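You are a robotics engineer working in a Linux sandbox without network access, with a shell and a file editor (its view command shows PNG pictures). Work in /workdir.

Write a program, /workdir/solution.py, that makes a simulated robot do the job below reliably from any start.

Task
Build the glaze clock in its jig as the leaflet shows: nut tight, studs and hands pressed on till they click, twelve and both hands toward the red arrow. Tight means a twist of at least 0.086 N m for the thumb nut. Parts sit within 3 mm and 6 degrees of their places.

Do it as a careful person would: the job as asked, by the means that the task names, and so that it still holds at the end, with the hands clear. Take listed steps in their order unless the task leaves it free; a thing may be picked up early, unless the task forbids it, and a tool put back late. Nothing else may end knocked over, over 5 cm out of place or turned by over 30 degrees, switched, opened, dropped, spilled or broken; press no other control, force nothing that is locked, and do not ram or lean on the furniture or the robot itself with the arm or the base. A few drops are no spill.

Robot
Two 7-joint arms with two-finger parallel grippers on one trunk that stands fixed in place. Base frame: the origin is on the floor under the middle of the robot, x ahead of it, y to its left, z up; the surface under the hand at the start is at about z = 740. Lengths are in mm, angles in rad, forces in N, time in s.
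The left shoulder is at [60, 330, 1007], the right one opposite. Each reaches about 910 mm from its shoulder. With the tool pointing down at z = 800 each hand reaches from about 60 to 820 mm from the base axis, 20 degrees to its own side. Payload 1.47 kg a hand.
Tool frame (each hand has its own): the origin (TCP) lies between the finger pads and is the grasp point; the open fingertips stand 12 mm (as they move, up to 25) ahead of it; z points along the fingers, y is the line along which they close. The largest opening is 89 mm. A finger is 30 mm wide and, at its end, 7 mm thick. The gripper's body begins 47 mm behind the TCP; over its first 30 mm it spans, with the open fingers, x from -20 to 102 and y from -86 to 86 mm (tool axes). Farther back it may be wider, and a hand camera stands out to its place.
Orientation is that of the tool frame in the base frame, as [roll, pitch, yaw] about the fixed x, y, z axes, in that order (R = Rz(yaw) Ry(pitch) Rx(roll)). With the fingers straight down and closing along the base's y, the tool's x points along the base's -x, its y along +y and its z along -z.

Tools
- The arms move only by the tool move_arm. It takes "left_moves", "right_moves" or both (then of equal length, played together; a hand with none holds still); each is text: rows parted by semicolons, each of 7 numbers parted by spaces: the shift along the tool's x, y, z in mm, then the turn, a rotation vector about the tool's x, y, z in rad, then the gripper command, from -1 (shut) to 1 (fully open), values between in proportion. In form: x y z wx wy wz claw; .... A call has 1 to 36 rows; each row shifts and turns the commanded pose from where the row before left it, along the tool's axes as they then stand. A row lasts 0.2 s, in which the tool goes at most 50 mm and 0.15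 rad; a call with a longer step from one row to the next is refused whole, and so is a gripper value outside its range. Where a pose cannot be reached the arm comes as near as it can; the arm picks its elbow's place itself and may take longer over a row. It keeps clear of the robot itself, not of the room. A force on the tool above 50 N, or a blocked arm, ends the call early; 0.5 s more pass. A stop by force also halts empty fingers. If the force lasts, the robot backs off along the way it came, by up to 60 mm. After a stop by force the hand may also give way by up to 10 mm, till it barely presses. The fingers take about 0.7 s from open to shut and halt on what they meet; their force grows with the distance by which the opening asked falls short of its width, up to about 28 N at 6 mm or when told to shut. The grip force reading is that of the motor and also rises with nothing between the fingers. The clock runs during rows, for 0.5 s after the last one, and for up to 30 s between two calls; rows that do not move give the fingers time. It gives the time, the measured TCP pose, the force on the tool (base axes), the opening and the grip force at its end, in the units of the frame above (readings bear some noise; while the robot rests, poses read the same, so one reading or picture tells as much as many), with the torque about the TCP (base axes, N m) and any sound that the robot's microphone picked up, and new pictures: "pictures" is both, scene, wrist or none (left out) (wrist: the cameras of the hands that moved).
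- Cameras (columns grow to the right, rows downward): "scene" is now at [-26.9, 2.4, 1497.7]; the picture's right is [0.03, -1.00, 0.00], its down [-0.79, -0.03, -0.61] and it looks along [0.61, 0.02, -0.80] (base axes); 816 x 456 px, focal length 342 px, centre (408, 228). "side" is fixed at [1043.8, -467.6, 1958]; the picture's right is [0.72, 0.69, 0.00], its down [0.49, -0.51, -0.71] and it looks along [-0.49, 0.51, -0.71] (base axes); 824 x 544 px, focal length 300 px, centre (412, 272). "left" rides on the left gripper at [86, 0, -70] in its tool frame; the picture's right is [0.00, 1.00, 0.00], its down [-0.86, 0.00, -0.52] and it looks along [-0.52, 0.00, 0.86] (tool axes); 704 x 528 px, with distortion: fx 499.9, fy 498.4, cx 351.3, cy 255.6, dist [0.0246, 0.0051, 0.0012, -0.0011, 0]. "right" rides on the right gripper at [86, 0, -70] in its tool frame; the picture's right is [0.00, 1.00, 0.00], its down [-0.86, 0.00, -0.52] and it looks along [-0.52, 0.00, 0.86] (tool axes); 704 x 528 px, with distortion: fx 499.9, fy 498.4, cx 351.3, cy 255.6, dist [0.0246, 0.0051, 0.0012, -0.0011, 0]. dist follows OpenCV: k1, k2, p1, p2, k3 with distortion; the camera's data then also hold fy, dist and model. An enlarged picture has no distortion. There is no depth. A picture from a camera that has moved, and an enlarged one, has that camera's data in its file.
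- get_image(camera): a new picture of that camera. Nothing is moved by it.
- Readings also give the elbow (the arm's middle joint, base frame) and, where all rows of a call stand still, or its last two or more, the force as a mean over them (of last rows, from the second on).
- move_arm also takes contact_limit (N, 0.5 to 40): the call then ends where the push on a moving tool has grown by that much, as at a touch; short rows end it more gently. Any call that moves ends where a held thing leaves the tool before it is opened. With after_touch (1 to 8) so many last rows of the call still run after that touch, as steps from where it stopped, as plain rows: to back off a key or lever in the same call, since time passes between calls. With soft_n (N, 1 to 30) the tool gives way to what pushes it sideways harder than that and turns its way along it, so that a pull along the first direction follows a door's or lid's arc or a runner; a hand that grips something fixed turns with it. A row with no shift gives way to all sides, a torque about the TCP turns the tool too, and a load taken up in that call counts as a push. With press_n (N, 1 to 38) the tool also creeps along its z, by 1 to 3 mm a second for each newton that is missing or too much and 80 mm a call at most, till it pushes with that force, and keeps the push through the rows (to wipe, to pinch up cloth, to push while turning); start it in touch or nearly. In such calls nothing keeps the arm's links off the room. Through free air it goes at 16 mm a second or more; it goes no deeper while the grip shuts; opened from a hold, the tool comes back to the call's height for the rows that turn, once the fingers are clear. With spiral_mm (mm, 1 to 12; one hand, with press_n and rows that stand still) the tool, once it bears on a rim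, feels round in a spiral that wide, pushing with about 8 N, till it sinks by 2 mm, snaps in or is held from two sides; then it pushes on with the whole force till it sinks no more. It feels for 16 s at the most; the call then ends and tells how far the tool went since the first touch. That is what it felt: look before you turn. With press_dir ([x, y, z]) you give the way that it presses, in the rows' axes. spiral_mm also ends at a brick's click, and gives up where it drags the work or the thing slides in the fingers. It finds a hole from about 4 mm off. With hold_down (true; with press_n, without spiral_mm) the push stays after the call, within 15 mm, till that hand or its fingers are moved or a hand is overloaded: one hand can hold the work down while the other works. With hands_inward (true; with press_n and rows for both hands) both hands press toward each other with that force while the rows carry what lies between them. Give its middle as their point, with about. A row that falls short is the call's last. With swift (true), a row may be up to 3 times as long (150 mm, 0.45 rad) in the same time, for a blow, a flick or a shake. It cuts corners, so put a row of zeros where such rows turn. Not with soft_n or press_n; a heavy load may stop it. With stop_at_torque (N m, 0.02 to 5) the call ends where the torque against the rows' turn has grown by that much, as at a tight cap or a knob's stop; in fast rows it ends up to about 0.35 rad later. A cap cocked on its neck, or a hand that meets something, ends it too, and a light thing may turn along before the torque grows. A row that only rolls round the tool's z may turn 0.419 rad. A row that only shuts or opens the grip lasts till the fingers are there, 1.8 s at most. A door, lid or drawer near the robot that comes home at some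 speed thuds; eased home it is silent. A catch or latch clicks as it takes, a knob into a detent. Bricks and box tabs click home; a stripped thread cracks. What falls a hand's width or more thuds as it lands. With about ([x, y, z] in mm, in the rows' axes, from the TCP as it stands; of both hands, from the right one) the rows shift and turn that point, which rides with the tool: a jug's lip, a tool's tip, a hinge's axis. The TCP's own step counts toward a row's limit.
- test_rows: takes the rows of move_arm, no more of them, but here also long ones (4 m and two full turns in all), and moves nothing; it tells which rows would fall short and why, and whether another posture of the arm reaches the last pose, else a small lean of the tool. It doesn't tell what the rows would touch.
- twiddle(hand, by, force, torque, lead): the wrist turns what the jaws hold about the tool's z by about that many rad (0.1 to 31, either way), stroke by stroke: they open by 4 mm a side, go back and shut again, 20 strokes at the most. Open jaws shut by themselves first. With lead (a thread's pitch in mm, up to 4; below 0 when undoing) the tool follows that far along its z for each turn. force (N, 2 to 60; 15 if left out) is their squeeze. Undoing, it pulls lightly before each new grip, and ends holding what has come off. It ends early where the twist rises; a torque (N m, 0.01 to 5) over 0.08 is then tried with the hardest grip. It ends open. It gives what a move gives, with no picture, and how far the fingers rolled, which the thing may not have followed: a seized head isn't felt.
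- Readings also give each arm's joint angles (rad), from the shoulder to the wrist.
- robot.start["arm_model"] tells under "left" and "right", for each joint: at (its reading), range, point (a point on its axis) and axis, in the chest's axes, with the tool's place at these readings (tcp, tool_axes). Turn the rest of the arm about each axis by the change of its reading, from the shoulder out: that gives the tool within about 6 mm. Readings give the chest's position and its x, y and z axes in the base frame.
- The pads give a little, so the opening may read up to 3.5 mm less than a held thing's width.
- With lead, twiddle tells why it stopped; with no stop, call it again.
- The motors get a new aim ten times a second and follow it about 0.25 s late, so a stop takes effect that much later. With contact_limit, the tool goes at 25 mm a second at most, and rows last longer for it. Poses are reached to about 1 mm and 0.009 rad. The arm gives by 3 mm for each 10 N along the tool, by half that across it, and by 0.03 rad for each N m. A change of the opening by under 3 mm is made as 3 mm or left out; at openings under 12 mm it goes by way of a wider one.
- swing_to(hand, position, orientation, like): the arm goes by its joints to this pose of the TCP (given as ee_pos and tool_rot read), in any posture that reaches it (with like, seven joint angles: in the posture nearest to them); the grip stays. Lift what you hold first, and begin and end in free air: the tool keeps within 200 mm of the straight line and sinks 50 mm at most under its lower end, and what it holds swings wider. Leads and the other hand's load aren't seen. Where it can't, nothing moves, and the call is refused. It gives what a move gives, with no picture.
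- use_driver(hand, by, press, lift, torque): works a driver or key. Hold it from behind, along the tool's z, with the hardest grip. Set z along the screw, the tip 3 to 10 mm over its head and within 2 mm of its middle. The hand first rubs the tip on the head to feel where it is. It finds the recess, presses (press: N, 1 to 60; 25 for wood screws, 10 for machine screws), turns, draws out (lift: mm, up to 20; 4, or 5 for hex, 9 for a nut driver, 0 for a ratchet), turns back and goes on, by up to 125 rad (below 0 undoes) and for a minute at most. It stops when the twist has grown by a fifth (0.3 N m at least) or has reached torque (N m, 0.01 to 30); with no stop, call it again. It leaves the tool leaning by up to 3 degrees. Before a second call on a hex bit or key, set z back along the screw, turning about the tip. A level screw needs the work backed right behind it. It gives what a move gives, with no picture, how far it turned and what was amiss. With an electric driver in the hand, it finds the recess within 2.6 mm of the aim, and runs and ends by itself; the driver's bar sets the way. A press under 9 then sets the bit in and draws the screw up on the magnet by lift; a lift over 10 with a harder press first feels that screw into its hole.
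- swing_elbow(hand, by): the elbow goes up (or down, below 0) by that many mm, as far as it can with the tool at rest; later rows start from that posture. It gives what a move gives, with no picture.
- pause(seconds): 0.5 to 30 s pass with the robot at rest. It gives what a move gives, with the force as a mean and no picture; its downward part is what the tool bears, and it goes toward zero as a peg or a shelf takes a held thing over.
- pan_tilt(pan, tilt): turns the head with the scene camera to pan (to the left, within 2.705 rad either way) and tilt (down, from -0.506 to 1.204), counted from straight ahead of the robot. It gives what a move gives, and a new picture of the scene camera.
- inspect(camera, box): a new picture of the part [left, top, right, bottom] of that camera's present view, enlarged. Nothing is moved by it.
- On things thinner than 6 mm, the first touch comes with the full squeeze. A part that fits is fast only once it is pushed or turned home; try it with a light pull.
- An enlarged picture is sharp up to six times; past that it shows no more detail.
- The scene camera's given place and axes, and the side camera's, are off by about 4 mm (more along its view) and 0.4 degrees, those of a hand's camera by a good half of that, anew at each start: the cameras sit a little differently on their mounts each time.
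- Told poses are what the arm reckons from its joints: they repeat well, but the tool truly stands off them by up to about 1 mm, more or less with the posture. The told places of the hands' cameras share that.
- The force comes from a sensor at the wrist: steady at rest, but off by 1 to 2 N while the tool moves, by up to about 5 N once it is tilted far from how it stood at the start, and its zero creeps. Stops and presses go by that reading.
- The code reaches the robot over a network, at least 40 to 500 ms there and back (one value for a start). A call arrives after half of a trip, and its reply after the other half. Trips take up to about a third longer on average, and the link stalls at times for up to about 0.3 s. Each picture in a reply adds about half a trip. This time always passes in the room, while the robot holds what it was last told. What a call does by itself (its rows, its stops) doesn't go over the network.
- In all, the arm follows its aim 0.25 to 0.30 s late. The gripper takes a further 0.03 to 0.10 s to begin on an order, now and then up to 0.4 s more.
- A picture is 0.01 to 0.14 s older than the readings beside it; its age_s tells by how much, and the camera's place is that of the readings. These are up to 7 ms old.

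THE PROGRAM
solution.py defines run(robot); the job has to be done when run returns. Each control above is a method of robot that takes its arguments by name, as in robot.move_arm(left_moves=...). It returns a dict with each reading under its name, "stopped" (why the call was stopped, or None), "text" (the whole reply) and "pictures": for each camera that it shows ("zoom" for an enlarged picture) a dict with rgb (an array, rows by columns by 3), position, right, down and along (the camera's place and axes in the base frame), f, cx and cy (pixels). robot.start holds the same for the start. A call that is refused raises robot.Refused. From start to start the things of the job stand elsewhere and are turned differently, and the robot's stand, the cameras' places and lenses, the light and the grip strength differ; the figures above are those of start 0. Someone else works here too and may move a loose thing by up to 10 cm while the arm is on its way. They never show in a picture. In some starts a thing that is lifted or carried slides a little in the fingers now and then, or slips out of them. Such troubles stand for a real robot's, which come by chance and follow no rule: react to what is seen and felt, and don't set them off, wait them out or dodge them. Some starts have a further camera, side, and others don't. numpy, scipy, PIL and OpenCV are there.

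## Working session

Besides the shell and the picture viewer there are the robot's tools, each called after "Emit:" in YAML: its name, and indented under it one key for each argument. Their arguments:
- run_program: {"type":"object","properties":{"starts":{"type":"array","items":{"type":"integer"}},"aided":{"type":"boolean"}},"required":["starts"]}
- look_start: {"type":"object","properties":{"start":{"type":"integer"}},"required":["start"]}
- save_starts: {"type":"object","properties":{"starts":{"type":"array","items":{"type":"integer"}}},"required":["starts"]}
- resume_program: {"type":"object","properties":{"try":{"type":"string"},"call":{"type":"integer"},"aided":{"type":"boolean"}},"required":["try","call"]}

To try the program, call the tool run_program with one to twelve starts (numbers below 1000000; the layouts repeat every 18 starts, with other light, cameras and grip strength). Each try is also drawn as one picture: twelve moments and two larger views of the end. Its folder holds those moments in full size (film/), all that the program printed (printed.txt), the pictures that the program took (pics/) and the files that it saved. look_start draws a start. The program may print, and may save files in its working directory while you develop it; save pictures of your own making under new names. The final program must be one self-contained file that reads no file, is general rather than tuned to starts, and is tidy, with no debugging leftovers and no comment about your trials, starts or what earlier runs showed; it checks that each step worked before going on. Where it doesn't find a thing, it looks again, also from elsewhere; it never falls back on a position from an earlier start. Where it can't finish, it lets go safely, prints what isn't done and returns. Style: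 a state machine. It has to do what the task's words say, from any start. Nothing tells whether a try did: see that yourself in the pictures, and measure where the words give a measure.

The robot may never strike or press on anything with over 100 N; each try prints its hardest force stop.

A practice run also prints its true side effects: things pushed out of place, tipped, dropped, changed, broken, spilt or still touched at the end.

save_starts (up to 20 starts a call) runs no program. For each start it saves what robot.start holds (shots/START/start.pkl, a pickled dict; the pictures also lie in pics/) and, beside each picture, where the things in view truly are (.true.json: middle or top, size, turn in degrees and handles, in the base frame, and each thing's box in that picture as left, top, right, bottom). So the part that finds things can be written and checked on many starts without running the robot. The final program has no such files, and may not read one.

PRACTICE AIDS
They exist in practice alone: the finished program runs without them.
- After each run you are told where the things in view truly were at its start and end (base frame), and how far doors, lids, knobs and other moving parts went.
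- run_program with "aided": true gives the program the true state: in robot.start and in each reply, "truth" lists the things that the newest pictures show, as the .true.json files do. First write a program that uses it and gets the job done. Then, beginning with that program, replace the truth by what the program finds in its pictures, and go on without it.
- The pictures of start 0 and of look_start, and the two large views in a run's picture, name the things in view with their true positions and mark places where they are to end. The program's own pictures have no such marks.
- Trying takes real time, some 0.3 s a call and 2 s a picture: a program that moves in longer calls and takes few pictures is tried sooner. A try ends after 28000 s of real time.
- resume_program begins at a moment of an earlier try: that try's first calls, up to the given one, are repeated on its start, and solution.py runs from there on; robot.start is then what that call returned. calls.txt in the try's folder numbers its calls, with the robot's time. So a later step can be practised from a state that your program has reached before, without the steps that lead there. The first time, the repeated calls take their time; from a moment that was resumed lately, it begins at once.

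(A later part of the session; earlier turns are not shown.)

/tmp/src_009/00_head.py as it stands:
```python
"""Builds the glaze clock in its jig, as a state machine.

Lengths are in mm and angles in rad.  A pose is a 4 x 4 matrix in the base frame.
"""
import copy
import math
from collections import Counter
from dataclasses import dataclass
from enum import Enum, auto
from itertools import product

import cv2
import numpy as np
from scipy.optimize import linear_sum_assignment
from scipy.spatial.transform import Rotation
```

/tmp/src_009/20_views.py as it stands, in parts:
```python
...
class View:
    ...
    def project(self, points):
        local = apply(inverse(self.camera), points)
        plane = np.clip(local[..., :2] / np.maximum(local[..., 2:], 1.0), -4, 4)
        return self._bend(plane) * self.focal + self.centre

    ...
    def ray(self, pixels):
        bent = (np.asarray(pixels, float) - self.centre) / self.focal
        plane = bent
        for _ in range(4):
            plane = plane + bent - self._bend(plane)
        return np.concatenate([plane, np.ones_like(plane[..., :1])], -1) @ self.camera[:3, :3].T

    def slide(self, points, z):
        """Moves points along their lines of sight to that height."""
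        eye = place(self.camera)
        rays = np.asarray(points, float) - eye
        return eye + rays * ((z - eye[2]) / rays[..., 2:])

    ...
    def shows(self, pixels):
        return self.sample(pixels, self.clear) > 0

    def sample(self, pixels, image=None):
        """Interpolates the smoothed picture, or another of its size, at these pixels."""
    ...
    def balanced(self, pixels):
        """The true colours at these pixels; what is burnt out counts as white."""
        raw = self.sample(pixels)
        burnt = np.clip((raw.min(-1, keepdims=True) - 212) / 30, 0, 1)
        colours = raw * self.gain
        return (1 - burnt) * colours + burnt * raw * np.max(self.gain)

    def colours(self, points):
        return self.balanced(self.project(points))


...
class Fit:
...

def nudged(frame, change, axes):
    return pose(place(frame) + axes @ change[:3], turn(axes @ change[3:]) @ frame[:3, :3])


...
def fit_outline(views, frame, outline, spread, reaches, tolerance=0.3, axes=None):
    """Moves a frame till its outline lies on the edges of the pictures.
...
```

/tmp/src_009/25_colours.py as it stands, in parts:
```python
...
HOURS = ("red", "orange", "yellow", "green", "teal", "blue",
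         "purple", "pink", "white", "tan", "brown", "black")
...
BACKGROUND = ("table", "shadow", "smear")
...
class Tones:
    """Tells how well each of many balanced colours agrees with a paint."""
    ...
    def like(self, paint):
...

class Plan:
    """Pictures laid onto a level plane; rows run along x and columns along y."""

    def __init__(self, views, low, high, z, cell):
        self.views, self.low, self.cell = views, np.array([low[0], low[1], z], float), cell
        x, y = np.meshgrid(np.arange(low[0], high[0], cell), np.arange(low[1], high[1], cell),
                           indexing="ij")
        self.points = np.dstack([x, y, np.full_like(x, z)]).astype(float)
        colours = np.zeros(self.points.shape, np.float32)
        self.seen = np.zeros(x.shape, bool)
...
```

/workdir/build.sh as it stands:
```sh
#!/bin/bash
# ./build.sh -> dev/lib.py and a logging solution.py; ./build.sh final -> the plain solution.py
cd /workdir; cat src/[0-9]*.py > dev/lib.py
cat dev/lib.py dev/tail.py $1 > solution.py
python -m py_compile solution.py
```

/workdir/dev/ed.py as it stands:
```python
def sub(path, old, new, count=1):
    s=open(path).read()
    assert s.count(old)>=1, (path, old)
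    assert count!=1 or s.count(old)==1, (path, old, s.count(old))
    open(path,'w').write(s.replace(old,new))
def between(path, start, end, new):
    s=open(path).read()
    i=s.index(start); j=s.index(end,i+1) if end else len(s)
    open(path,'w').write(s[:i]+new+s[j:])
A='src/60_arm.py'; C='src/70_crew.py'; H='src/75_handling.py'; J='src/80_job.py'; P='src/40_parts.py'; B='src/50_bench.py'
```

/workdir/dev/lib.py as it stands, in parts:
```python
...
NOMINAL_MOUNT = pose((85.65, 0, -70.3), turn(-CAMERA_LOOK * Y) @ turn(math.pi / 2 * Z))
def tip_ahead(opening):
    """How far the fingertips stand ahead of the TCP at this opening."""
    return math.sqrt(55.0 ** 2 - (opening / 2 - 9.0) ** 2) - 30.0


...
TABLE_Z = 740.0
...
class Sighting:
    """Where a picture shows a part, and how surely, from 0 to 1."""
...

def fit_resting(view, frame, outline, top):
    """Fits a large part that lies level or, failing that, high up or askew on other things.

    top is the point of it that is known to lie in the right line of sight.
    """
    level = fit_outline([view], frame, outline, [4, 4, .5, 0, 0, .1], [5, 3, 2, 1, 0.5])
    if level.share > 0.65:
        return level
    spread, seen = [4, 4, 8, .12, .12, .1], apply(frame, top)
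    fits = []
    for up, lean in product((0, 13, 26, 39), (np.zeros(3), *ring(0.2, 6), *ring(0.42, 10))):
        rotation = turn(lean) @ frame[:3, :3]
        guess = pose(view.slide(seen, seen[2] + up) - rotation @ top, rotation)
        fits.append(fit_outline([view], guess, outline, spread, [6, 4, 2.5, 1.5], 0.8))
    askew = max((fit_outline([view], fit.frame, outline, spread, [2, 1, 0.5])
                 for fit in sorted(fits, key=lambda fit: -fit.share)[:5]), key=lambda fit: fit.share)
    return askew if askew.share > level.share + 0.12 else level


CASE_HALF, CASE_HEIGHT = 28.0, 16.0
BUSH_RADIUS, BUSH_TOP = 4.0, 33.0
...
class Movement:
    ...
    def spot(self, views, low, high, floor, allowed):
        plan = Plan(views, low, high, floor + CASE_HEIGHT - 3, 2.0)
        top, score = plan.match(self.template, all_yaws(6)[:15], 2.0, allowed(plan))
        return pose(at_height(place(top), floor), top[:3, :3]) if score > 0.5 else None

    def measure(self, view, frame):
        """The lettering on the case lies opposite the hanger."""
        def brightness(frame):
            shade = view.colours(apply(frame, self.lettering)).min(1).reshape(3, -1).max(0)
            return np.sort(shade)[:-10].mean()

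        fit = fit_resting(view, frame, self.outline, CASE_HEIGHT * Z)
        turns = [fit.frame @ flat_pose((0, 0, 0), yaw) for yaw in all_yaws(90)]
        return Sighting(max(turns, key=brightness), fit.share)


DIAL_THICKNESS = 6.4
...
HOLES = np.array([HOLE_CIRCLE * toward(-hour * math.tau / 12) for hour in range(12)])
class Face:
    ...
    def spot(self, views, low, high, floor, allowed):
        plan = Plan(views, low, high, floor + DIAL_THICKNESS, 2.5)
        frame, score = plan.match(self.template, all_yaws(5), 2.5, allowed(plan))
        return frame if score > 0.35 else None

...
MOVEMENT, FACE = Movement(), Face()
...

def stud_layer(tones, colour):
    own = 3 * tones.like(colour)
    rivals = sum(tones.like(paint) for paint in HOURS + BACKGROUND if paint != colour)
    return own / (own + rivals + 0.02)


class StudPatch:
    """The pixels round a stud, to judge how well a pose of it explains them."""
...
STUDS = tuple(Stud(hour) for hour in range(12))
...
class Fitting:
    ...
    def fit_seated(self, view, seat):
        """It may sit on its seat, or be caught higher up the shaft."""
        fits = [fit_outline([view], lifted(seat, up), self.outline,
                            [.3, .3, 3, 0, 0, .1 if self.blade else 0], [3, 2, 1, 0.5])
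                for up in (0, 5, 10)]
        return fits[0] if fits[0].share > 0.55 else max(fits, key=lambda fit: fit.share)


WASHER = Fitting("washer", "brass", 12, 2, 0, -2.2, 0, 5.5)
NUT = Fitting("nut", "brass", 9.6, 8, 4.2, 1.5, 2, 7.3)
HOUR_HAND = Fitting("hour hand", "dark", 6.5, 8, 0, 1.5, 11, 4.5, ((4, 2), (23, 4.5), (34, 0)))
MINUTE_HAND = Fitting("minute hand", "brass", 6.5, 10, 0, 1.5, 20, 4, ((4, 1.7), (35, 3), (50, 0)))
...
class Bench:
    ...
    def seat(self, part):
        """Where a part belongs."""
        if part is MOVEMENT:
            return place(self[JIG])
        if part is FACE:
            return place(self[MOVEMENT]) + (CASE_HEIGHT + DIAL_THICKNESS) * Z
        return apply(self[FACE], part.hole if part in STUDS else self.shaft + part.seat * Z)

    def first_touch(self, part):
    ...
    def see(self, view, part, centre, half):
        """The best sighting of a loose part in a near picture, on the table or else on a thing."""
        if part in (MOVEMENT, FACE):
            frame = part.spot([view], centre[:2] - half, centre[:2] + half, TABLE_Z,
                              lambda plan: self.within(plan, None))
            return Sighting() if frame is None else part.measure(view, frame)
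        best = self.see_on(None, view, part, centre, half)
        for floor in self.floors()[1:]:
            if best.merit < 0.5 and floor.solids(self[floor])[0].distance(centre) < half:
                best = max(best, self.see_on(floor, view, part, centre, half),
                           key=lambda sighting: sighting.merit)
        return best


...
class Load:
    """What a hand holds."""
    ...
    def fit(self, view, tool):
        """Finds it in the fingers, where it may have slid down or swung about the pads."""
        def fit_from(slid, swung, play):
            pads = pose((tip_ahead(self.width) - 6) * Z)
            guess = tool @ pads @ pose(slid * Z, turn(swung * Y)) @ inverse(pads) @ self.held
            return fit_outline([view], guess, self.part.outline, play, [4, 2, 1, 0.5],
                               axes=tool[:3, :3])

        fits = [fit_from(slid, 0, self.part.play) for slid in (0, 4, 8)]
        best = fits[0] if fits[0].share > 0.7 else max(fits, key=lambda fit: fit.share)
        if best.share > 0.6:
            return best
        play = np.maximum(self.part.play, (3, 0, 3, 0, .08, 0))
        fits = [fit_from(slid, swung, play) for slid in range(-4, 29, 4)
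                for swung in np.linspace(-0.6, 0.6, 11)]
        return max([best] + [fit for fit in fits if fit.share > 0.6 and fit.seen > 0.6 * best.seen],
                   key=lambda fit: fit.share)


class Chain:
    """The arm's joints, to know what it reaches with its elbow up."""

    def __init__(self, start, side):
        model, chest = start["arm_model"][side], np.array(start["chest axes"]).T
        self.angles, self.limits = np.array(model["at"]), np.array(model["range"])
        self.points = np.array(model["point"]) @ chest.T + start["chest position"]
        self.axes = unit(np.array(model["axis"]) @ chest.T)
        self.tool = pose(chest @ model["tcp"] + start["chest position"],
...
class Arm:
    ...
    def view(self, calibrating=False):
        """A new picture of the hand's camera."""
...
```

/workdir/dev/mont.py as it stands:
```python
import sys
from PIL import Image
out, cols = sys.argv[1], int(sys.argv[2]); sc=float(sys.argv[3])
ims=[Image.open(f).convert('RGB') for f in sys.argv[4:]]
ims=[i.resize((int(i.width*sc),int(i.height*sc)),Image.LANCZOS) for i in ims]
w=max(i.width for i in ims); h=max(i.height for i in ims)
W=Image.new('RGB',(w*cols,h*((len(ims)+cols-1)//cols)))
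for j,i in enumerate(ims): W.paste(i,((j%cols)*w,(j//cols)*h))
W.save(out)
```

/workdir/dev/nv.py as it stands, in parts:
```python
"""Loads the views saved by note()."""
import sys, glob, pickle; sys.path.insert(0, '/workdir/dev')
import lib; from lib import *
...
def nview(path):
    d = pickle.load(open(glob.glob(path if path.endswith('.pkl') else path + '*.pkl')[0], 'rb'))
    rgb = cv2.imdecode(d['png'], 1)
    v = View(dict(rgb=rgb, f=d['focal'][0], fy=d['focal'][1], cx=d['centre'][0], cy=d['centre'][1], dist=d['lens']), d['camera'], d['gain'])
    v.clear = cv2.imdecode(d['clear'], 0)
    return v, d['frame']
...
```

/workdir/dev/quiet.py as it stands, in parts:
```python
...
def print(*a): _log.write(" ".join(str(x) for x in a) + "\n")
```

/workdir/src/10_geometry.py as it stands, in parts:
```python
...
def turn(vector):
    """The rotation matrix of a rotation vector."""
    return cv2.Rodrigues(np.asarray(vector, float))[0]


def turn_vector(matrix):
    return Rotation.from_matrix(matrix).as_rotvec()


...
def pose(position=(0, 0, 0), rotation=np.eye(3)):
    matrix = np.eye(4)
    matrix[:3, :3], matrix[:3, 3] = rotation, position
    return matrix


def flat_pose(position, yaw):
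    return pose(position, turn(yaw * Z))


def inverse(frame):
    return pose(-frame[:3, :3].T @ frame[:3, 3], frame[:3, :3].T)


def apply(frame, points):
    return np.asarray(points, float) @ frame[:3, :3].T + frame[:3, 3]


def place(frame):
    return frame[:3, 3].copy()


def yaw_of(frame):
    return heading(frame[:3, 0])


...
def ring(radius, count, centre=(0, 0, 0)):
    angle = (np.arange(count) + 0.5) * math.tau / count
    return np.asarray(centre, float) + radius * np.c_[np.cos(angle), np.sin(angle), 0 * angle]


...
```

View /tmp/m.png

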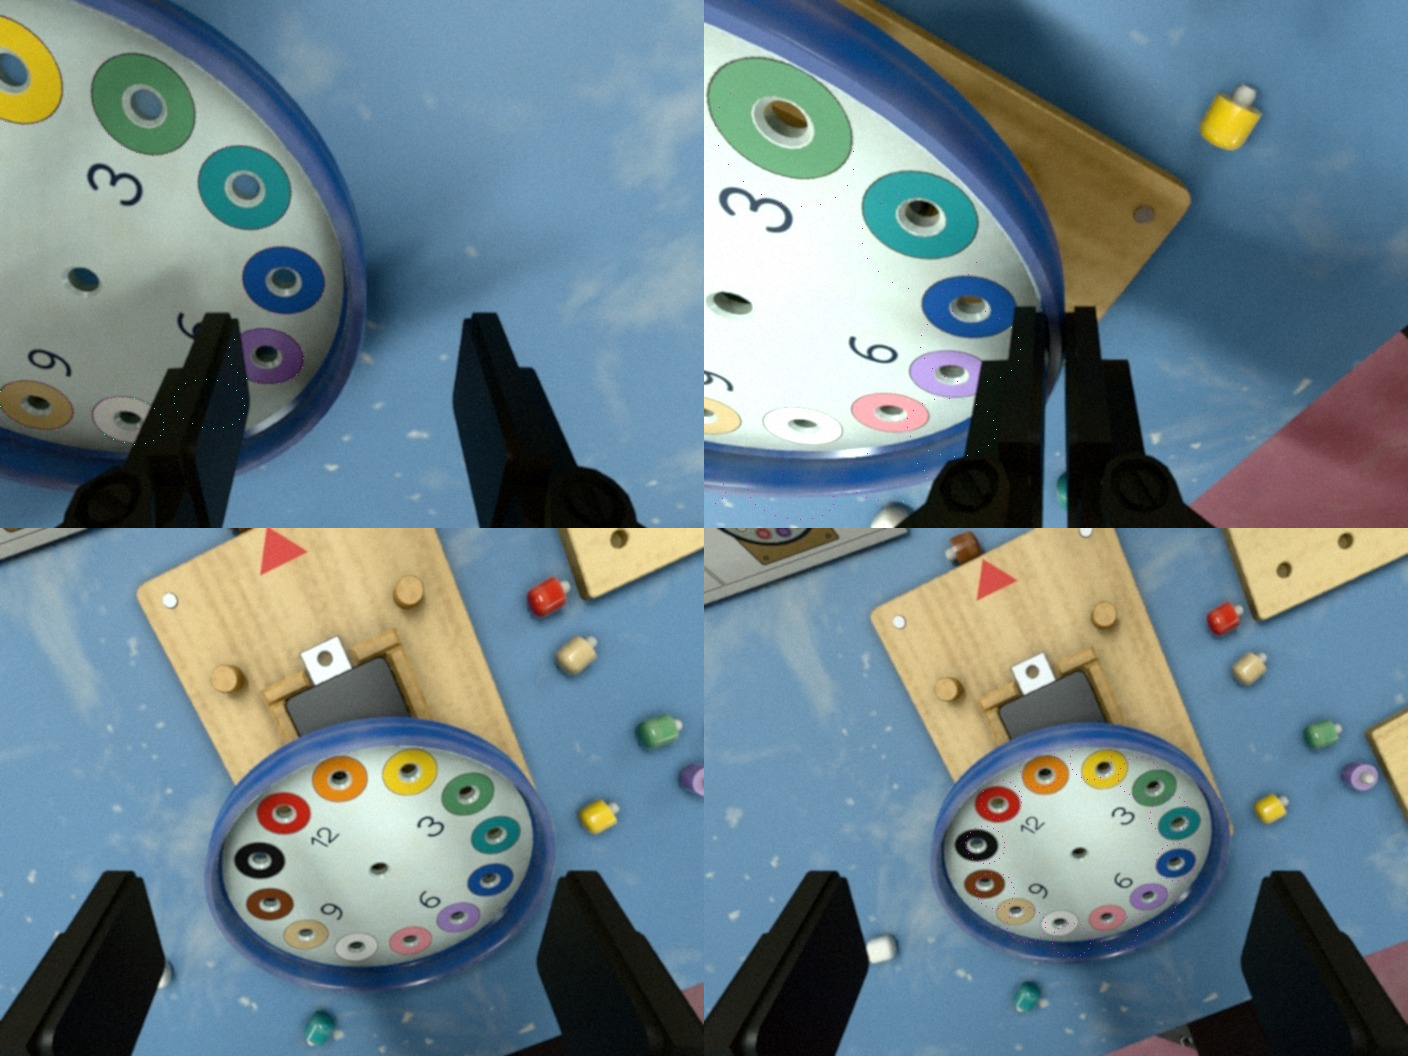

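```bash
cd /workdir && cat > /tmp/e1.py <<'EOF'
import sys; sys.path.insert(0,'/workdir/dev')
from ed import *
sub('src/00_head.py', "from itertools import product", "from itertools import combinations, product")
between(P, "def fit_resting(view", "CASE_HALF, CASE_HEIGHT", "")
sub(P, '''    def measure(self, view, frame):
        """The lettering on the case lies opposite the hanger."""
        def brightness(frame):
            shade = view.colours(apply(frame, self.lettering)).min(1).reshape(3, -1).max(0)
            return np.sort(shade)[:-10].mean()

        fit = fit_resting(view, frame, self.outline, CASE_HEIGHT * Z)
''', '''    def fit_resting(self, view, frame):
        """It lies level or, failing that, high up or askew on other things."""
        level = fit_outline([view], frame, self.outline, [4, 4, .5, 0, 0, .1], [5, 3, 2, 1, 0.5])
        if level.share > 0.65:
            return level
        spread, top = [4, 4, 8, .12, .12, .1], apply(frame, CASE_HEIGHT * Z)
        fits = []
        for up, lean in product((0, 13, 26, 39), (np.zeros(3), *ring(0.2, 6), *ring(0.42, 10))):
            rotation = turn(lean) @ frame[:3, :3]
            guess = pose(view.slide(top, top[2] + up) - CASE_HEIGHT * rotation[:, 2], rotation)
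            fits.append(fit_outline([view], guess, self.outline, spread, [6, 4, 2.5, 1.5], 0.8))
        askew = best_fit(fit_outline([view], fit.frame, self.outline, spread, [2, 1, 0.5])
                         for fit in sorted(fits, key=lambda fit: -fit.share)[:5])
        return askew if askew.share > level.share + 0.12 else level

    def measure(self, view, frame):
        """The lettering on the case lies opposite the hanger."""
        def brightness(frame):
            shade = view.colours(apply(frame, self.lettering)).min(1).reshape(3, -1).max(0)
            return np.sort(shade)[:-10].mean()

        fit = self.fit_resting(view, frame)
''')
sub(P, '''    def measure(self, view, frame):
        fit = fit_resting(view, frame, self.outline, np.zeros(3))
        return Sighting(fit.frame, fit.share)
''', '''    def poses_by_colour(self, view):
        """The poses that any three blots of the rings' colours allow, the likeliest first."""
        pixels = np.stack(np.meshgrid(*[np.arange(1.0, size, 2) for size in view.size]), -1)
        tones, shown = Tones(view.balanced(pixels)), view.shows(pixels)
        layers = [np.float32(hour_layer(tones, colour) * shown) for colour in HOURS]
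        blots = []
        for hour, layer in enumerate(layers):
            _, _, stats, middles = cv2.connectedComponentsWithStats(np.uint8(layer > 0.5))
            areas = stats[1:, cv2.CC_STAT_AREA]
            blots += [(hour, 2 * middles[1 + blot] + 1) for blot in np.argsort(-areas)[:2]
                      if areas[blot] > 60 and HOURS[hour] not in ("white", "tan", "black")]
        rated = []
        for three in combinations(blots, 3):
            hours, middles = map(list, zip(*three))
            if len(set(hours)) < 3:
                continue
            for frame in view.poses_from(HOLES[hours], middles):
                if frame[2, 2] > 0.5 and TABLE_Z - 25 < frame[2, 3] < TABLE_Z + 130:
                    marks = view.project(apply(frame, HOLES[:, None] + ring(9, 6)))
                    rated.append((sum(view.sample(mark / 2, layer)[view.shows(mark)].sum()
                                      for mark, layer in zip(marks, layers)), frame))
        return [frame for _, frame in sorted(rated, key=lambda entry: -entry[0])]

    def fit_anyhow(self, view):
        """Finds it in a near picture, wherever it is and however it is tilted."""
        fits = [fit_outline([view], frame, self.outline, [5, 5, 12, .1, .1, .1],
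                            [5, 4, 3, 2, 1, 0.5]) for frame in self.poses_by_colour(view)[:4]]
        return best_fit(fit for fit in fits if fit.seen > 55)

    def see(self, view):
        """If it lies nearly flat on the table, it is taken to lie quite so."""
        fit = self.fit_anyhow(view)
        if fit.share and abs(fit.frame[2, 3] - TABLE_Z - DIAL_THICKNESS) < 3 and fit.frame[2, 2] > 0.9995:
            flat = flat_pose(view.slide(place(fit.frame), TABLE_Z + DIAL_THICKNESS), yaw_of(fit.frame))
            fit = fit_outline([view], flat, self.outline, [4, 4, .5, 0, 0, .1], [2, 1, 0.5])
        return Sighting(fit.frame, fit.share)
''')
sub(P, '''def stud_layer(tones, colour):
    own = 3 * tones.like(colour)
    rivals = sum(tones.like(paint) for paint in HOURS + BACKGROUND if paint != colour)
    return own / (own + rivals + 0.02)


''', '')
sub(P, "stud_layer(", "hour_layer(", 0)
sub('src/25_colours.py', '''class Plan:
''', '''def hour_layer(tones, colour):
    """The chance that a colour is that hour's, and neither another hour's nor the table's."""
    own = 3 * tones.like(colour)
    rivals = sum(tones.like(paint) for paint in HOURS + BACKGROUND if paint != colour)
    return own / (own + rivals + 0.02)


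class Plan:
''')
sub('src/20_views.py', '''    def slide(self, points, z):''', '''    def poses_from(self, points, pixels):
        """The poses of a thing that bring these three points of it to these pixels."""
        rays = self.ray(pixels) @ self.camera[:3, :3]
        _, turns, shifts = cv2.solveP3P(points, rays[:, :2].copy(), np.eye(3), None,
                                        cv2.SOLVEPNP_AP3P)
        return [self.camera @ pose(shift[:, 0], turn(vector))
                for vector, shift in zip(turns, shifts) if np.isfinite(shift).all()]

    def slide(self, points, z):''')
sub('src/20_views.py', '''def nudged(frame''', '''def best_fit(fits):
    return max(fits, key=lambda fit: fit.share, default=Fit(None, 0.0, 0))


def nudged(frame''')
sub(P, "max(fits, key=lambda fit: fit.share)", "best_fit(fits)")
sub(B, '''        if part in (MOVEMENT, FACE):
            frame = part.spot([view]''', '''        if part is FACE:
            return FACE.see(view)
        if part is MOVEMENT:
            frame = part.spot([view]''')
between(A, "        best = fits[0] if fits[0].share > 0.7", "class Chain", '''        best = fits[0] if fits[0].share > 0.7 else best_fit(fits)
        if best.share > 0.6:
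            return best
        if self.part is FACE:
            return best_fit([best, FACE.fit_anyhow(view)])
        play = np.maximum(self.part.play, (3, 0, 3, 0, .08, 0))
        fits = [fit_from(slid, swung, play) for slid in range(-4, 29, 4)
                for swung in np.linspace(-0.6, 0.6, 11)]
        return best_fit([best] + [fit for fit in fits
                                  if fit.share > 0.6 and fit.seen > 0.6 * best.seen])


''')
EOF
python /tmp/e1.py && ./build.sh && cat > /tmp/t1.py <<'EOF'
import sys; sys.path.insert(0,'/workdir/dev')
from nv import *
import time
files = sorted(glob.glob('/workdir/runs/0*/n*_located_face.pkl')+glob.glob('/workdir/runs/0*/n*_held_face.pkl'))+[glob.glob('/workdir/runs/010_start48/n%03d*.pkl'%i)[0] for i in (13,14,15,16,17,18,25,26)]
for f in files:
    v, fr = nview(f)
    t=time.time()
    s = FACE.see(v)
    d = '' if fr is None or s.frame is None else f'{np.round(place(s.frame)-place(fr),1)} {np.round(turn_vector(s.frame[:3,:3]@fr[:3,:3].T),3)}'
    print(f[14:], f'{s.merit:.2f}', None if s.frame is None else np.round(place(s.frame)), d, f'{time.time()-t:.1f}s')
EOF
python /tmp/t1.py
```

```text
007_start18/n008_held_face.pkl 0.82 [585. 341. 757.] [-0.  -0.1 -0.1] [-0.001 -0.002  0.   ] 0.1s
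007_start18/n009_held_face.pkl 0.90 [614.   1. 815.] [-0.   0.1 -0.1] [0.001 0.002 0.001] 0.1s
007_start19/n008_held_face.pkl 0.90 [698. 443. 758.] [-0.   0.  -0.1] [-0.001  0.001  0.   ] 0.1s
007_start19/n009_held_face.pkl 0.89 [667.  99. 812.] [ 0. -0.  0.] [ 0. -0.  0.] 0.1s
008_start19/n012_located_face.pkl 0.92 [699. 442. 747.] [-0.  -0.  -0.1] [0. 0. 0.] 0.2s
008_start19/n014_held_face.pkl 0.91 [665. 101. 814.] [-0.   0.  -0.1] [-0.  0.  0.] 0.1s
008_start20/n010_located_face.pkl 0.93 [506. 310. 746.] [-0.  0.  0.] [ 0.  0. -0.] 0.2s
008_start20/n012_held_face.pkl 0.92 [463.  50. 813.] [-0.   0.  -0.1] [ 0.    -0.001 -0.   ] 0.0s
009_start36/n016_located_face.pkl 0.92 [586. 340. 746.] [ 0.  0. -0.] [0. 0. 0.] 0.2s
009_start36/n018_held_face.pkl 0.90 [614.   0. 812.] [ 0.1  0.1 -0.2] [0.004 0.004 0.001] 0.1s
009_start37/n012_located_face.pkl 0.92 [701. 441. 746.] [0. 0. 0.] [0. 0. 0.] 0.2s
009_start37/n014_held_face.pkl 0.91 [667.  99. 817.] [-0.  0. -0.] [-0.  0.  0.] 0.1s
009_start38/n010_located_face.pkl 0.93 [505. 311. 747.] [-0.  0. -0.] [ 0.  0. -0.] 0.1s
009_start38/n012_held_face.pkl 0.89 [464.  53. 810.] [-0.   0.  -0.1] [ 0.001 -0.    -0.001] 0.1s
009_start44/n008_located_face.pkl 0.91 [668. 399. 746.] [ 0. -0.  0.] [0. 0. 0.] 0.1s
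009_start44/n010_held_face.pkl 0.29 [661.  87. 801.] [ -1.6 -11.2 -12.9] [-0.047  0.113 -0.064] 0.1s
010_start40/n012_located_face.pkl 0.92 [592. 429. 746.] [0. 0. 0.] [ 0.  0. -0.] 0.2s
010_start40/n014_held_face.pkl 0.26 [665.  87. 801.] [ -1.4 -11.  -12.4] [-0.046  0.111 -0.065] 0.1s
010_start43/n010_located_face.pkl 0.94 [569. 315. 746.] [ 0.  0. -0.] [ 0.  0. -0.] 0.2s
010_start43/n012_held_face.pkl 0.37 [517.  55. 813.] [1.5 3.4 1.2] [ 0.078 -0.014 -0.07 ] 0.0s
010_start46/n008_located_face.pkl 0.94 [538. 371. 747.] [ 0. -0. -0.] [ 0.  0. -0.] 0.2s
010_start46/n010_held_face.pkl 0.35 [564.  58. 804.] [ -0.2   6.9 -11.1] [ 0.072 -0.174 -0.104] 0.1s
010_start47/n010_located_face.pkl 0.93 [468. 292. 746.] [-0. -0.  0.] [0. 0. 0.] 0.2s
010_start47/n012_held_face.pkl 0.93 [513.  49. 815.] [-0.   0.1 -0.1] [ 0.    -0.001 -0.001] 0.0s
010_start48/n010_located_face.pkl 0.92 [630. 391. 746.] [ 0.  0. -0.] [ 0.  0. -0.] 0.2s
010_start48/n012_held_face.pkl 0.88 [669.  46. 810.] [ 4.3 -5.1 -9.6] [-0.153 -0.09  -0.029] 0.1s
010_start55/n012_located_face.pkl 0.92 [699. 441. 746.] [ 0.  0. -0.] [0. 0. 0.] 0.2s
010_start55/n014_held_face.pkl 0.96 [666. 100. 810.] [-0.  0. -0.] [-0.     0.001  0.   ] 0.1s
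010_start56/n010_located_face.pkl 0.91 [506. 307. 746.] [ 0. -0. -0.] [ 0.  0. -0.] 0.2s
010_start56/n012_held_face.pkl 0.89 [463.  48. 813.] [-0.  0. -0.] [ 0. -0. -0.] 0.1s
010_start62/n008_located_face.pkl 0.92 [669. 399. 747.] [ 0. -0. -0.] [ 0.  0. -0.] 0.2s
010_start62/n010_held_face.pkl 0.31 [664.  89. 803.] [-1.5 -8.  -8.8] [-0.056  0.083 -0.056] 0.1s
010_start48/n013_not_seen_face.pkl 0.93 [595.  69. 778.]  0.1s
010_start48/n014_search_face.pkl 0.93 [595.  69. 778.] [ 6.6 -1.2 19.5] [-0.067 -0.392 -0.085] 0.1s
010_start48/n015_search_face.pkl 0.92 [595.  69. 778.] [11.8 -0.2 19.5] [-0.068 -0.392 -0.085] 0.1s
010_start48/n016_search_face.pkl 0.90 [595.  69. 779.] [-3.9  2.4 20.5] [-0.097 -0.379  0.019] 0.1s
010_start48/n017_search_face.pkl 0.26 [654. -73. 858.]  0.1s
010_start48/n018_search_face.pkl 0.00 None  0.0s
010_start48/n025_not_seen_face.pkl 0.93 [595.  69. 778.]  0.1s
010_start48/n026_not_seen_face.pkl 0.93 [595.  69. 778.]  0.1s
```

```bash
cd /workdir && python dev/mont.py /tmp/m.png 2 0.8 runs/009_start44/n010*.jpg runs/010_start40/n014*.jpg runs/010_start43/n012*.jpg runs/010_start46/n010*.jpg; grep -h "held_face" runs/009_start44/log.txt runs/010_start4[036]/log.txt
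```

```text
n010_held_face share 0.89/88 at [662.5  98.  813.9]
n014_held_face share 0.89/87 at [666.5  97.9 813.4]
n012_held_face share 0.91/86 at [515.7  51.6 811.4]
n010_held_face share 0.87/93 at [564.5  51.1 814.6]
```

View /tmp/m.png

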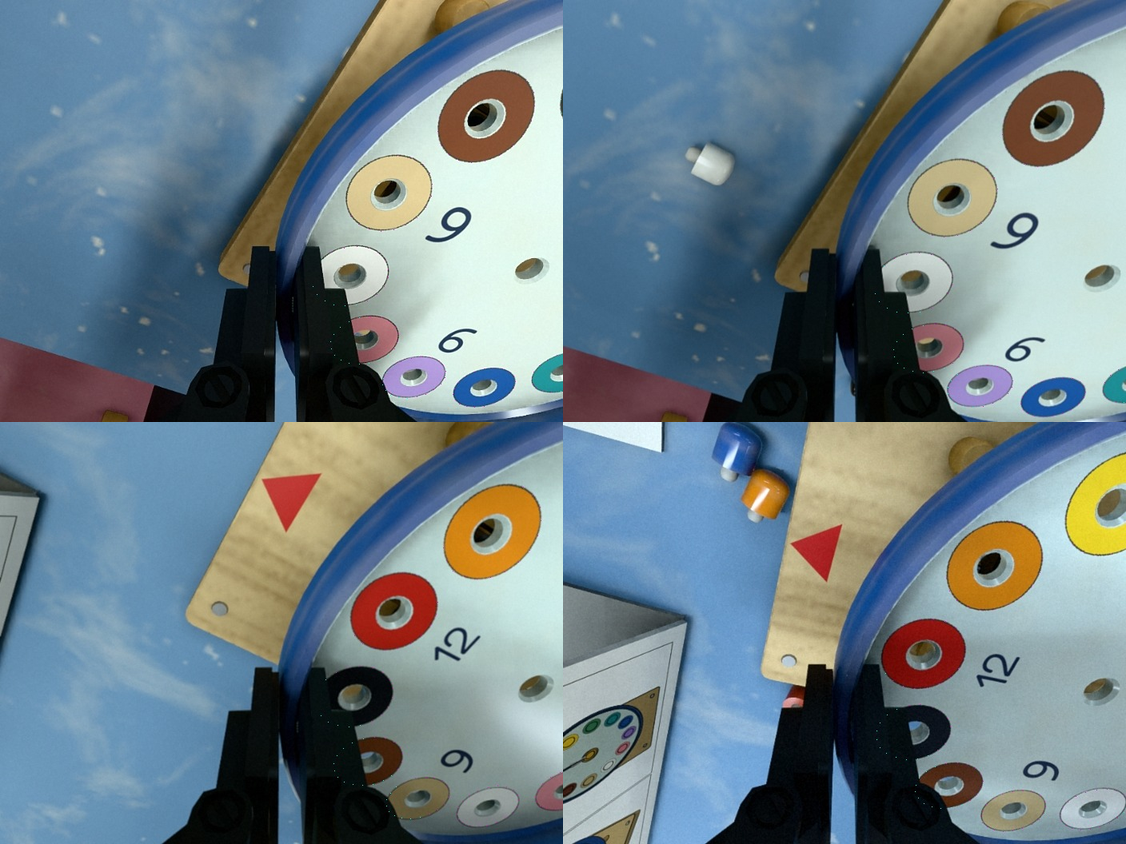

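```bash
cd /workdir && cat > /tmp/t2.py <<'EOF'
import sys; sys.path.insert(0,'/workdir/dev')
from nv import *
for f in ['/workdir/runs/010_start48/n012', '/workdir/runs/010_start47/n012','/workdir/runs/010_start55/n014','/workdir/runs/010_start56/n012']:
    v, fr = nview(f)
    s = FACE.see(v)
    tool = v.camera @ inverse(NOMINAL_MOUNT)
    a, b = inverse(tool)@fr, inverse(tool)@s.frame
    print(np.round(place(a),1), np.round(place(b),1), np.round(turn_vector(b[:3,:3]@a[:3,:3].T),3), np.round(b[:3,2],3))
EOF
python /tmp/t2.py; grep -h "held change" runs/0*/log.txt | awk '{print}' | python -c "
import sys,re,numpy as np
rows=[[float(x) for x in re.findall(r'-?\d+\.?\d*(?:e-?\d+)?',l)] for l in sys.stdin]
rows=np.array([r for r in rows if len(r)==6]); print(len(rows))
big=rows[(np.abs(rows[:,:3]).max(1)>2)|(np.abs(rows[:,3:]).max(1)>0.06)]
print(big)"
```

```text
[  0.1 -82.2  24.7] [  6.7 -83.5  34.3] [0.001 0.177 0.029] [-0.201  0.013 -0.979]
[ 2.3 84.5 30.5] [ 2.2 84.5 30.6] [ 0.001 -0.001  0.001] [-0.009  0.051 -0.999]
[ -5.9 -83.4  33.3] [ -5.9 -83.4  33.3] [-0. -0. -0.] [ 0.008 -0.091 -0.996]
[-1.9 82.5 34.6] [-2.  82.5 34.6] [ 0. -0.  0.] [ 0.018  0.055 -0.998]
216
[[ 9.80e-01  1.10e+00 -3.53e+00 -3.00e-02  1.00e-02 -1.70e-02]
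 [-8.80e-01  1.09e+00 -2.54e+00 -3.00e-02  1.60e-02  3.00e-03]
 [-1.00e+00 -8.60e-01  3.97e+00 -4.30e-02 -9.00e-03 -7.00e-03]
 [-1.35e+00  8.20e-01  4.52e+00  4.80e-02 -8.00e-03  2.10e-02]
 [-8.60e-01 -2.00e-02  6.78e+00 -6.60e-02  3.00e-03  7.00e-03]
 [ 2.00e-02 -2.00e-02  2.66e+00 -3.40e-02 -9.00e-03  9.00e-03]
 [-2.33e+00 -7.90e-01  8.01e+00  1.04e-01 -1.40e-02  6.00e-03]
 [ 4.00e-02  6.00e-01  8.40e-01  4.00e-03  1.10e-02 -8.40e-02]
 [-1.22e+00  5.60e-01  5.29e+00  7.10e-02 -1.50e-02  9.00e-03]
 [-8.50e-01  7.50e-01  3.95e+00  5.40e-02 -1.10e-02  2.00e-03]
 [-1.04e+00 -8.40e-01  7.35e+00  9.10e-02 -1.60e-02  6.00e-03]
 [-1.91e+00  1.10e-01  4.04e+00  3.60e-02 -1.40e-02  4.00e-03]
 [ 8.20e-01  1.16e+00  3.10e+00  4.60e-02  1.10e-02 -1.00e-02]
 [ 1.30e-01  2.50e-01  2.16e+00  0.00e+00 -2.50e-02  0.00e+00]
 [-7.40e-01 -7.10e-01  8.36e+00 -9.00e-02 -7.00e-03 -4.00e-03]
 [-2.01e+00  7.10e-01  1.35e+00  1.00e-03 -2.00e-03 -3.00e-03]
 [-3.00e-01  9.40e-01  4.54e+00  5.20e-02 -1.30e-02  2.00e-03]
 [-1.34e+00  4.90e-01  2.25e+00 -0.00e+00 -3.20e-02 -0.00e+00]
 [ 6.80e-01  3.90e-01  2.99e+00  0.00e+00 -3.60e-02 -0.00e+00]
 [-1.26e+00  6.10e-01  5.99e+00  8.30e-02 -1.00e-02  4.00e-03]]
```

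```bash
cd /workdir && cat > /tmp/e2.py <<'EOF'
import sys; sys.path.insert(0,'/workdir/dev')
from ed import *
between(P, "    def poses_by_colour(self, view):", "    def see(self, view):", '''    @staticmethod
    def poses_from_blots(view, layers):
        """The poses over the table that any three blots of the rings' colours allow."""
        blots = []
        for hour, layer in enumerate(layers):
            _, _, stats, middles = cv2.connectedComponentsWithStats(np.uint8(layer > 0.5))
            areas = stats[1:, cv2.CC_STAT_AREA]
            blots += [(hour, 2 * middles[1 + blot] + 1) for blot in np.argsort(-areas)[:2]
                      if areas[blot] > 60 and HOURS[hour] != "white"]
        for three in combinations(blots, 3):
            hours, middles = map(list, zip(*three))
            if len(set(hours)) == 3:
                yield from (frame for frame in view.poses_from(HOLES[hours], middles)
                            if frame[2, 2] > 0.5 and -25 < frame[2, 3] - TABLE_Z < 130)

    def fit_anyhow(self, view, guesses=()):
        """Finds it in a near picture by its colours, wherever it is and however it is tilted."""
        pixels = np.stack(np.meshgrid(*[np.arange(1.0, size, 2) for size in view.size]), -1)
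        tones, shown = Tones(view.balanced(pixels)), view.shows(pixels)
        layers = [np.float32(hour_layer(tones, colour) * shown) for colour in HOURS]
        frames = [*guesses, *self.poses_from_blots(view, layers)]
        if not frames:
            return best_fit([])
        marks = view.project([apply(frame, HOLES[:, None] + ring(9, 6)) for frame in frames])
        merit = sum((view.sample(marks[:, hour] / 2, layer) * view.shows(marks[:, hour])).sum(1)
                    for hour, layer in enumerate(layers))
        fits = [fit_outline([view], frames[best], self.outline, [5, 5, 12, .1, .1, .1],
                            [5, 4, 3, 2, 1, 0.5]) for best in np.argsort(-merit)[:6]]
        return best_fit(fit for fit in fits if fit.seen > 55)

''')
between(A, "    def fit(self, view, tool):", "class Chain", '''    def fit(self, view, tool):
        """Finds it in the fingers, where it may have slid or swung about the pads."""
        def guess(slid, swung=0.0, along=0.0):
            pads = pose((tip_ahead(self.width) - 6) * Z)
            return tool @ pads @ pose((along, 0, slid), turn(swung * Y)) @ inverse(pads) @ self.held

        def fit_from(frame, play):
            return fit_outline([view], frame, self.part.outline, play, [4, 2, 1, 0.5],
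                               axes=tool[:3, :3])

        fits = [fit_from(guess(slid), self.part.play) for slid in (0, 4, 8)]
        best = fits[0] if fits[0].share > 0.7 else best_fit(fits)
        if best.share > 0.6:
            return best
        if self.part is FACE:
            slips = product(range(0, 17, 4), np.linspace(-0.6, 0.6, 19), range(-12, 13, 4))
            return best_fit([best, FACE.fit_anyhow(view, [guess(*slip) for slip in slips])])
        play = np.maximum(self.part.play, (3, 0, 3, 0, .08, 0))
        fits = [fit_from(guess(*slip), play)
                for slip in product(range(-4, 29, 4), np.linspace(-0.6, 0.6, 11))]
        return best_fit([best] + [fit for fit in fits
                                  if fit.share > 0.6 and fit.seen > 0.6 * best.seen])


''')
EOF
python /tmp/e2.py && ./build.sh && python /tmp/t1.py | awk '$2<0.8' ; cat > /tmp/t3.py <<'EOF'
import sys; sys.path.insert(0,'/workdir/dev')
from nv import *
import time
rng=np.random.default_rng(1)
def test(pattern, partof, width, slid, swung, along, n=3, limit=40):
    files = sorted(glob.glob('/workdir/runs/01*/n*_held_'+pattern+'.pkl')+glob.glob('/workdir/runs/009*/n*_held_'+pattern+'.pkl'))[:limit]
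    ok=bad=none=0; t=time.time()
    for f in files:
        if '010_start48' in f: continue
        v, fr = nview(f); part=partof(f)
        tool = v.camera @ inverse(NOMINAL_MOUNT)
        held = inverse(tool)@fr
        for _ in range(n):
            pads = pose((tip_ahead(width)-6)*Z)
            s=(rng.uniform(0,slid), rng.uniform(-swung,swung), rng.uniform(-along,along))
            slip = pads@pose((s[2],0,s[0]), turn(s[1]*Y))@inverse(pads)
            load = Load(part, inverse(slip)@held, None, width)
            fit = load.fit(v, tool)
            e = np.linalg.norm(place(fit.frame)-place(fr))
            if fit.share<=0.45: none+=1; print('  none', f[14:], np.round(s,2), round(fit.share,2))
            elif e<1.2: ok+=1
            else: bad+=1; print('  BAD', f[14:], np.round(s,2), round(fit.share,2), round(e,1))
    print(pattern, ok, 'ok', none, 'none', bad, 'bad', f'{(time.time()-t)/max(ok+bad+none,1):.2f}s')
test('face', lambda f: FACE, 8, 10, 0.45, 8)
test('movement', lambda f: MOVEMENT, 8, 20, 0.4, 5)
test('nut', lambda f: NUT, 19, 3, 0.3, 3, 2)
test('washer', lambda f: WASHER, 24, 1, 0.3, 3, 2)
test('hour_hand', lambda f: HOUR_HAND, 13, 3, 0.3, 3, 2)
test('minute_hand', lambda f: MINUTE_HAND, 13, 3, 0.3, 3, 2)
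test('*stud', lambda f: STUDS[0], 16, 5, 0.3, 4, 1)
EOF
python /tmp/t3.py
```

```text
010_start48/n017_search_face.pkl 0.23 [644. -73. 848.]  0.1s
010_start48/n018_search_face.pkl 0.36 [658. 119. 758.]  0.0s
  BAD 010_start40/n014_held_face.pkl [0.62 0.13 5.64] 0.62 6.6
face 32 ok 0 none 1 bad 0.13s
  BAD 009_start36/n014_held_movement.pkl [ 8.42  0.13 -0.44] 0.62 1.9
  BAD 009_start38/n006_held_movement.pkl [15.19  0.08  4.18] 0.61 10.0
  BAD 009_start44/n006_held_movement.pkl [10.12  0.23 -2.05] 0.76 3.8
  BAD 009_start44/n006_held_movement.pkl [15.38  0.02 -3.51] 0.66 12.0
  BAD 010_start43/n006_held_movement.pkl [12.51  0.15  0.22] 0.66 2.4
  BAD 010_start43/n006_held_movement.pkl [ 6.18 -0.08  4.41] 0.61 2.0
  BAD 010_start46/n006_held_movement.pkl [ 7.2   0.11 -1.19] 0.76 2.8
  BAD 010_start47/n006_held_movement.pkl [14.96 -0.05 -2.91] 0.64 1.5
  BAD 010_start47/n006_held_movement.pkl [18.1  -0.39 -1.96] 0.69 1.5
  BAD 010_start56/n006_held_movement.pkl [ 2.55 -0.22  0.62] 0.68 3.4
  BAD 010_start56/n006_held_movement.pkl [7.76 0.23 1.05] 0.69 9.7
  BAD 010_start62/n006_held_movement.pkl [ 5.75  0.23 -2.49] 0.61 2.2
  BAD 010_start62/n006_held_movement.pkl [15.48  0.02  1.12] 0.65 9.0
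movement 26 ok 0 none 13 bad 0.31s
  BAD 009_start36/n026_held_nut.pkl [ 0.1  -0.19  1.05] 0.85 1.4
  BAD 009_start36/n026_held_nut.pkl [ 1.71 -0.2   2.71] 0.66 4.4
  BAD 009_start37/n022_held_nut.pkl [ 2.15 -0.13 -2.2 ] 0.81 4.0
  BAD 009_start38/n020_held_nut.pkl [ 0.14 -0.2  -1.85] 0.79 2.4
  BAD 009_start38/n020_held_nut.pkl [ 1.61 -0.03  2.74] 0.88 1.5
  BAD 009_start44/n018_held_nut.pkl [2.86 0.18 1.03] 0.72 2.2
  BAD 010_start40/n022_held_nut.pkl [ 0.35 -0.08 -2.44] 0.89 1.3
  BAD 010_start40/n022_held_nut.pkl [ 1.8  -0.14 -1.41] 0.81 3.3
  BAD 010_start43/n020_held_nut.pkl [ 0.86 -0.24  1.45] 0.64 3.1
  BAD 010_start47/n020_held_nut.pkl [ 0.65 -0.05 -0.22] 0.91 1.2
  BAD 010_start47/n020_held_nut.pkl [ 2.65 -0.11 -2.87] 0.8 3.8
  BAD 010_start55/n022_held_nut.pkl [ 2.89  0.15 -0.97] 0.71 1.3
  BAD 010_start56/n020_held_nut.pkl [ 2.62 -0.05 -2.51] 0.91 2.1
  BAD 010_start62/n018_held_nut.pkl [ 2.78  0.07 -2.3 ] 0.87 1.5
nut 8 ok 0 none 14 bad 0.06s
  BAD 009_start36/n022_held_washer.pkl [0.81 0.17 2.49] 0.77 4.5
  BAD 009_start38/n016_held_washer.pkl [ 0.65  0.27 -0.9 ] 0.98 1.6
  BAD 010_start43/n016_held_washer.pkl [ 0.62 -0.15 -0.6 ] 0.95 2.1
  BAD 010_start46/n014_held_washer.pkl [ 0.07 -0.27 -1.73] 1.0 1.6
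  BAD 010_start47/n016_held_washer.pkl [ 0.05 -0.26 -2.52] 1.0 1.2
  BAD 010_start62/n014_held_washer.pkl [ 0.2  -0.15 -0.04] 0.93 1.3
washer 16 ok 0 none 6 bad 0.08s
  BAD 009_start36/n100_held_hour_hand.pkl [ 2.74  0.01 -1.18] 0.96 3.1
  BAD 009_start37/n118_held_hour_hand.pkl [ 1.87 -0.   -2.78] 1.0 1.9
  BAD 009_start44/n102_held_hour_hand.pkl [ 2.5  -0.27  1.97] 0.7 3.4
  BAD 009_start44/n102_held_hour_hand.pkl [2.44 0.25 0.99] 0.66 3.4
  BAD 010_start40/n117_held_hour_hand.pkl [ 1.9  -0.07  1.05] 0.98 1.4
  BAD 010_start43/n098_held_hour_hand.pkl [ 0.61 -0.09  0.26] 0.98 1.7
  BAD 010_start43/n098_held_hour_hand.pkl [ 1.28 -0.23  2.79] 0.7 2.6
  BAD 010_start47/n097_held_hour_hand.pkl [ 2.07  0.2  -0.86] 0.67 2.5
  BAD 010_start47/n097_held_hour_hand.pkl [2.83 0.19 2.88] 0.62 3.4
  BAD 010_start55/n102_held_hour_hand.pkl [ 1.84 -0.15 -2.4 ] 0.96 2.6
  BAD 010_start56/n104_held_hour_hand.pkl [ 2.96 -0.06 -1.2 ] 1.0 3.4
  BAD 010_start62/n102_held_hour_hand.pkl [ 2.44 -0.02 -1.36] 1.0 2.5
  BAD 010_start62/n102_held_hour_hand.pkl [0.86 0.27 2.77] 0.65 3.3
hour_hand 5 ok 0 none 13 bad 0.02s
  BAD 009_start36/n104_held_minute_hand.pkl [ 1.94 -0.13  1.27] 0.88 2.7
  BAD 009_start36/n104_held_minute_hand.pkl [ 0.65 -0.11  0.25] 0.89 2.0
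  BAD 009_start37/n122_held_minute_hand.pkl [ 0.51  0.07 -2.77] 0.74 1.7
  BAD 009_start44/n107_held_minute_hand.pkl [ 0.28 -0.17  2.95] 0.85 2.5
  BAD 009_start44/n107_held_minute_hand.pkl [ 2.18  0.22 -2.7 ] 0.85 2.6
  BAD 010_start40/n121_held_minute_hand.pkl [ 2.04 -0.04 -0.5 ] 0.79 1.5
  BAD 010_start40/n121_held_minute_hand.pkl [ 2.12 -0.12  0.08] 0.76 1.7
  BAD 010_start43/n102_held_minute_hand.pkl [ 0.78 -0.07  0.2 ] 0.85 1.7
  BAD 010_start43/n102_held_minute_hand.pkl [ 0.47 -0.13 -0.48] 0.86 2.4
  BAD 010_start47/n101_held_minute_hand.pkl [1.42 0.18 0.86] 0.63 2.1
  BAD 010_start47/n101_held_minute_hand.pkl [ 1.69  0.22 -1.82] 0.84 3.5
  BAD 010_start55/n106_held_minute_hand.pkl [ 0.31 -0.06 -2.18] 0.72 1.2
  BAD 010_start55/n106_held_minute_hand.pkl [ 1.67  0.04 -2.21] 0.71 1.9
  BAD 010_start56/n108_held_minute_hand.pkl [ 2.15  0.03 -0.46] 0.72 2.0
  BAD 010_start56/n108_held_minute_hand.pkl [ 2.75  0.21 -1.67] 0.81 2.1
  BAD 010_start62/n106_held_minute_hand.pkl [ 0.5   0.25 -2.06] 0.81 3.1
  BAD 010_start62/n106_held_minute_hand.pkl [ 2.27 -0.11 -0.83] 0.77 2.8
minute_hand 1 ok 0 none 17 bad 0.13s
  BAD 009_start36/n033_held_red_stud.pkl [ 2.77  0.26 -3.98] 0.88 2.2
  BAD 009_start36/n038_held_orange_stud.pkl [ 0.81  0.13 -0.84] 0.97 1.4
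  BAD 009_start36/n043_held_yellow_stud.pkl [ 1.44  0.28 -1.89] 0.94 2.5
  BAD 009_start36/n050_held_green_stud.pkl [3.57 0.28 2.1 ] 0.97 2.0
  BAD 009_start36/n065_held_purple_stud.pkl [4.44 0.24 3.23] 0.61 1.3
  BAD 009_start37/n036_held_orange_stud.pkl [ 4.65  0.22 -2.92] 0.97 3.3
  BAD 009_start37/n041_held_yellow_stud.pkl [ 3.96  0.11 -0.63] 0.97 2.0
  BAD 009_start37/n060_held_blue_stud.pkl [ 3.73 -0.08 -3.3 ] 0.68 5.4
  BAD 009_start37/n077_held_white_stud.pkl [ 4.44  0.14 -0.74] 0.94 2.1
  BAD 009_start38/n027_held_red_stud.pkl [ 2.07  0.11 -1.37] 0.97 1.4
  BAD 009_start38/n034_held_orange_stud.pkl [ 3.03  0.14 -2.95] 1.0 1.9
  BAD 009_start38/n039_held_yellow_stud.pkl [1.63 0.27 3.73] 0.94 1.3
  BAD 009_start44/n030_held_orange_stud.pkl [4.68 0.24 1.72] 0.88 2.4
  BAD 009_start44/n035_held_yellow_stud.pkl [3.38 0.13 0.6 ] 0.97 2.0
  BAD 009_start44/n040_held_green_stud.pkl [ 3.94  0.   -2.19] 0.97 1.4
  BAD 009_start44/n045_held_teal_stud.pkl [0.47 0.24 2.04] 0.91 1.3
  BAD 009_start44/n052_held_blue_stud.pkl [ 0.89  0.19 -1.6 ] 1.0 2.0
  BAD 009_start44/n059_held_purple_stud.pkl [ 3.18 -0.09 -2.29] 0.62 6.0
  BAD 009_start44/n064_held_pink_stud.pkl [ 0.88 -0.26 -3.4 ] 1.0 2.1
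  BAD 009_start44/n077_held_white_stud.pkl [ 0.35 -0.25  2.67] 0.83 1.3
  BAD 009_start44/n084_held_tan_stud.pkl [ 2.59 -0.22  0.2 ] 0.8 2.1
  BAD 009_start44/n098_held_black_stud.pkl [ 2.17  0.22 -0.93] 0.97 2.4
  BAD 010_start40/n027_held_red_stud.pkl [ 2.52  0.26 -2.14] 0.91 2.9
*stud 17 ok 0 none 23 bad 0.03s
```

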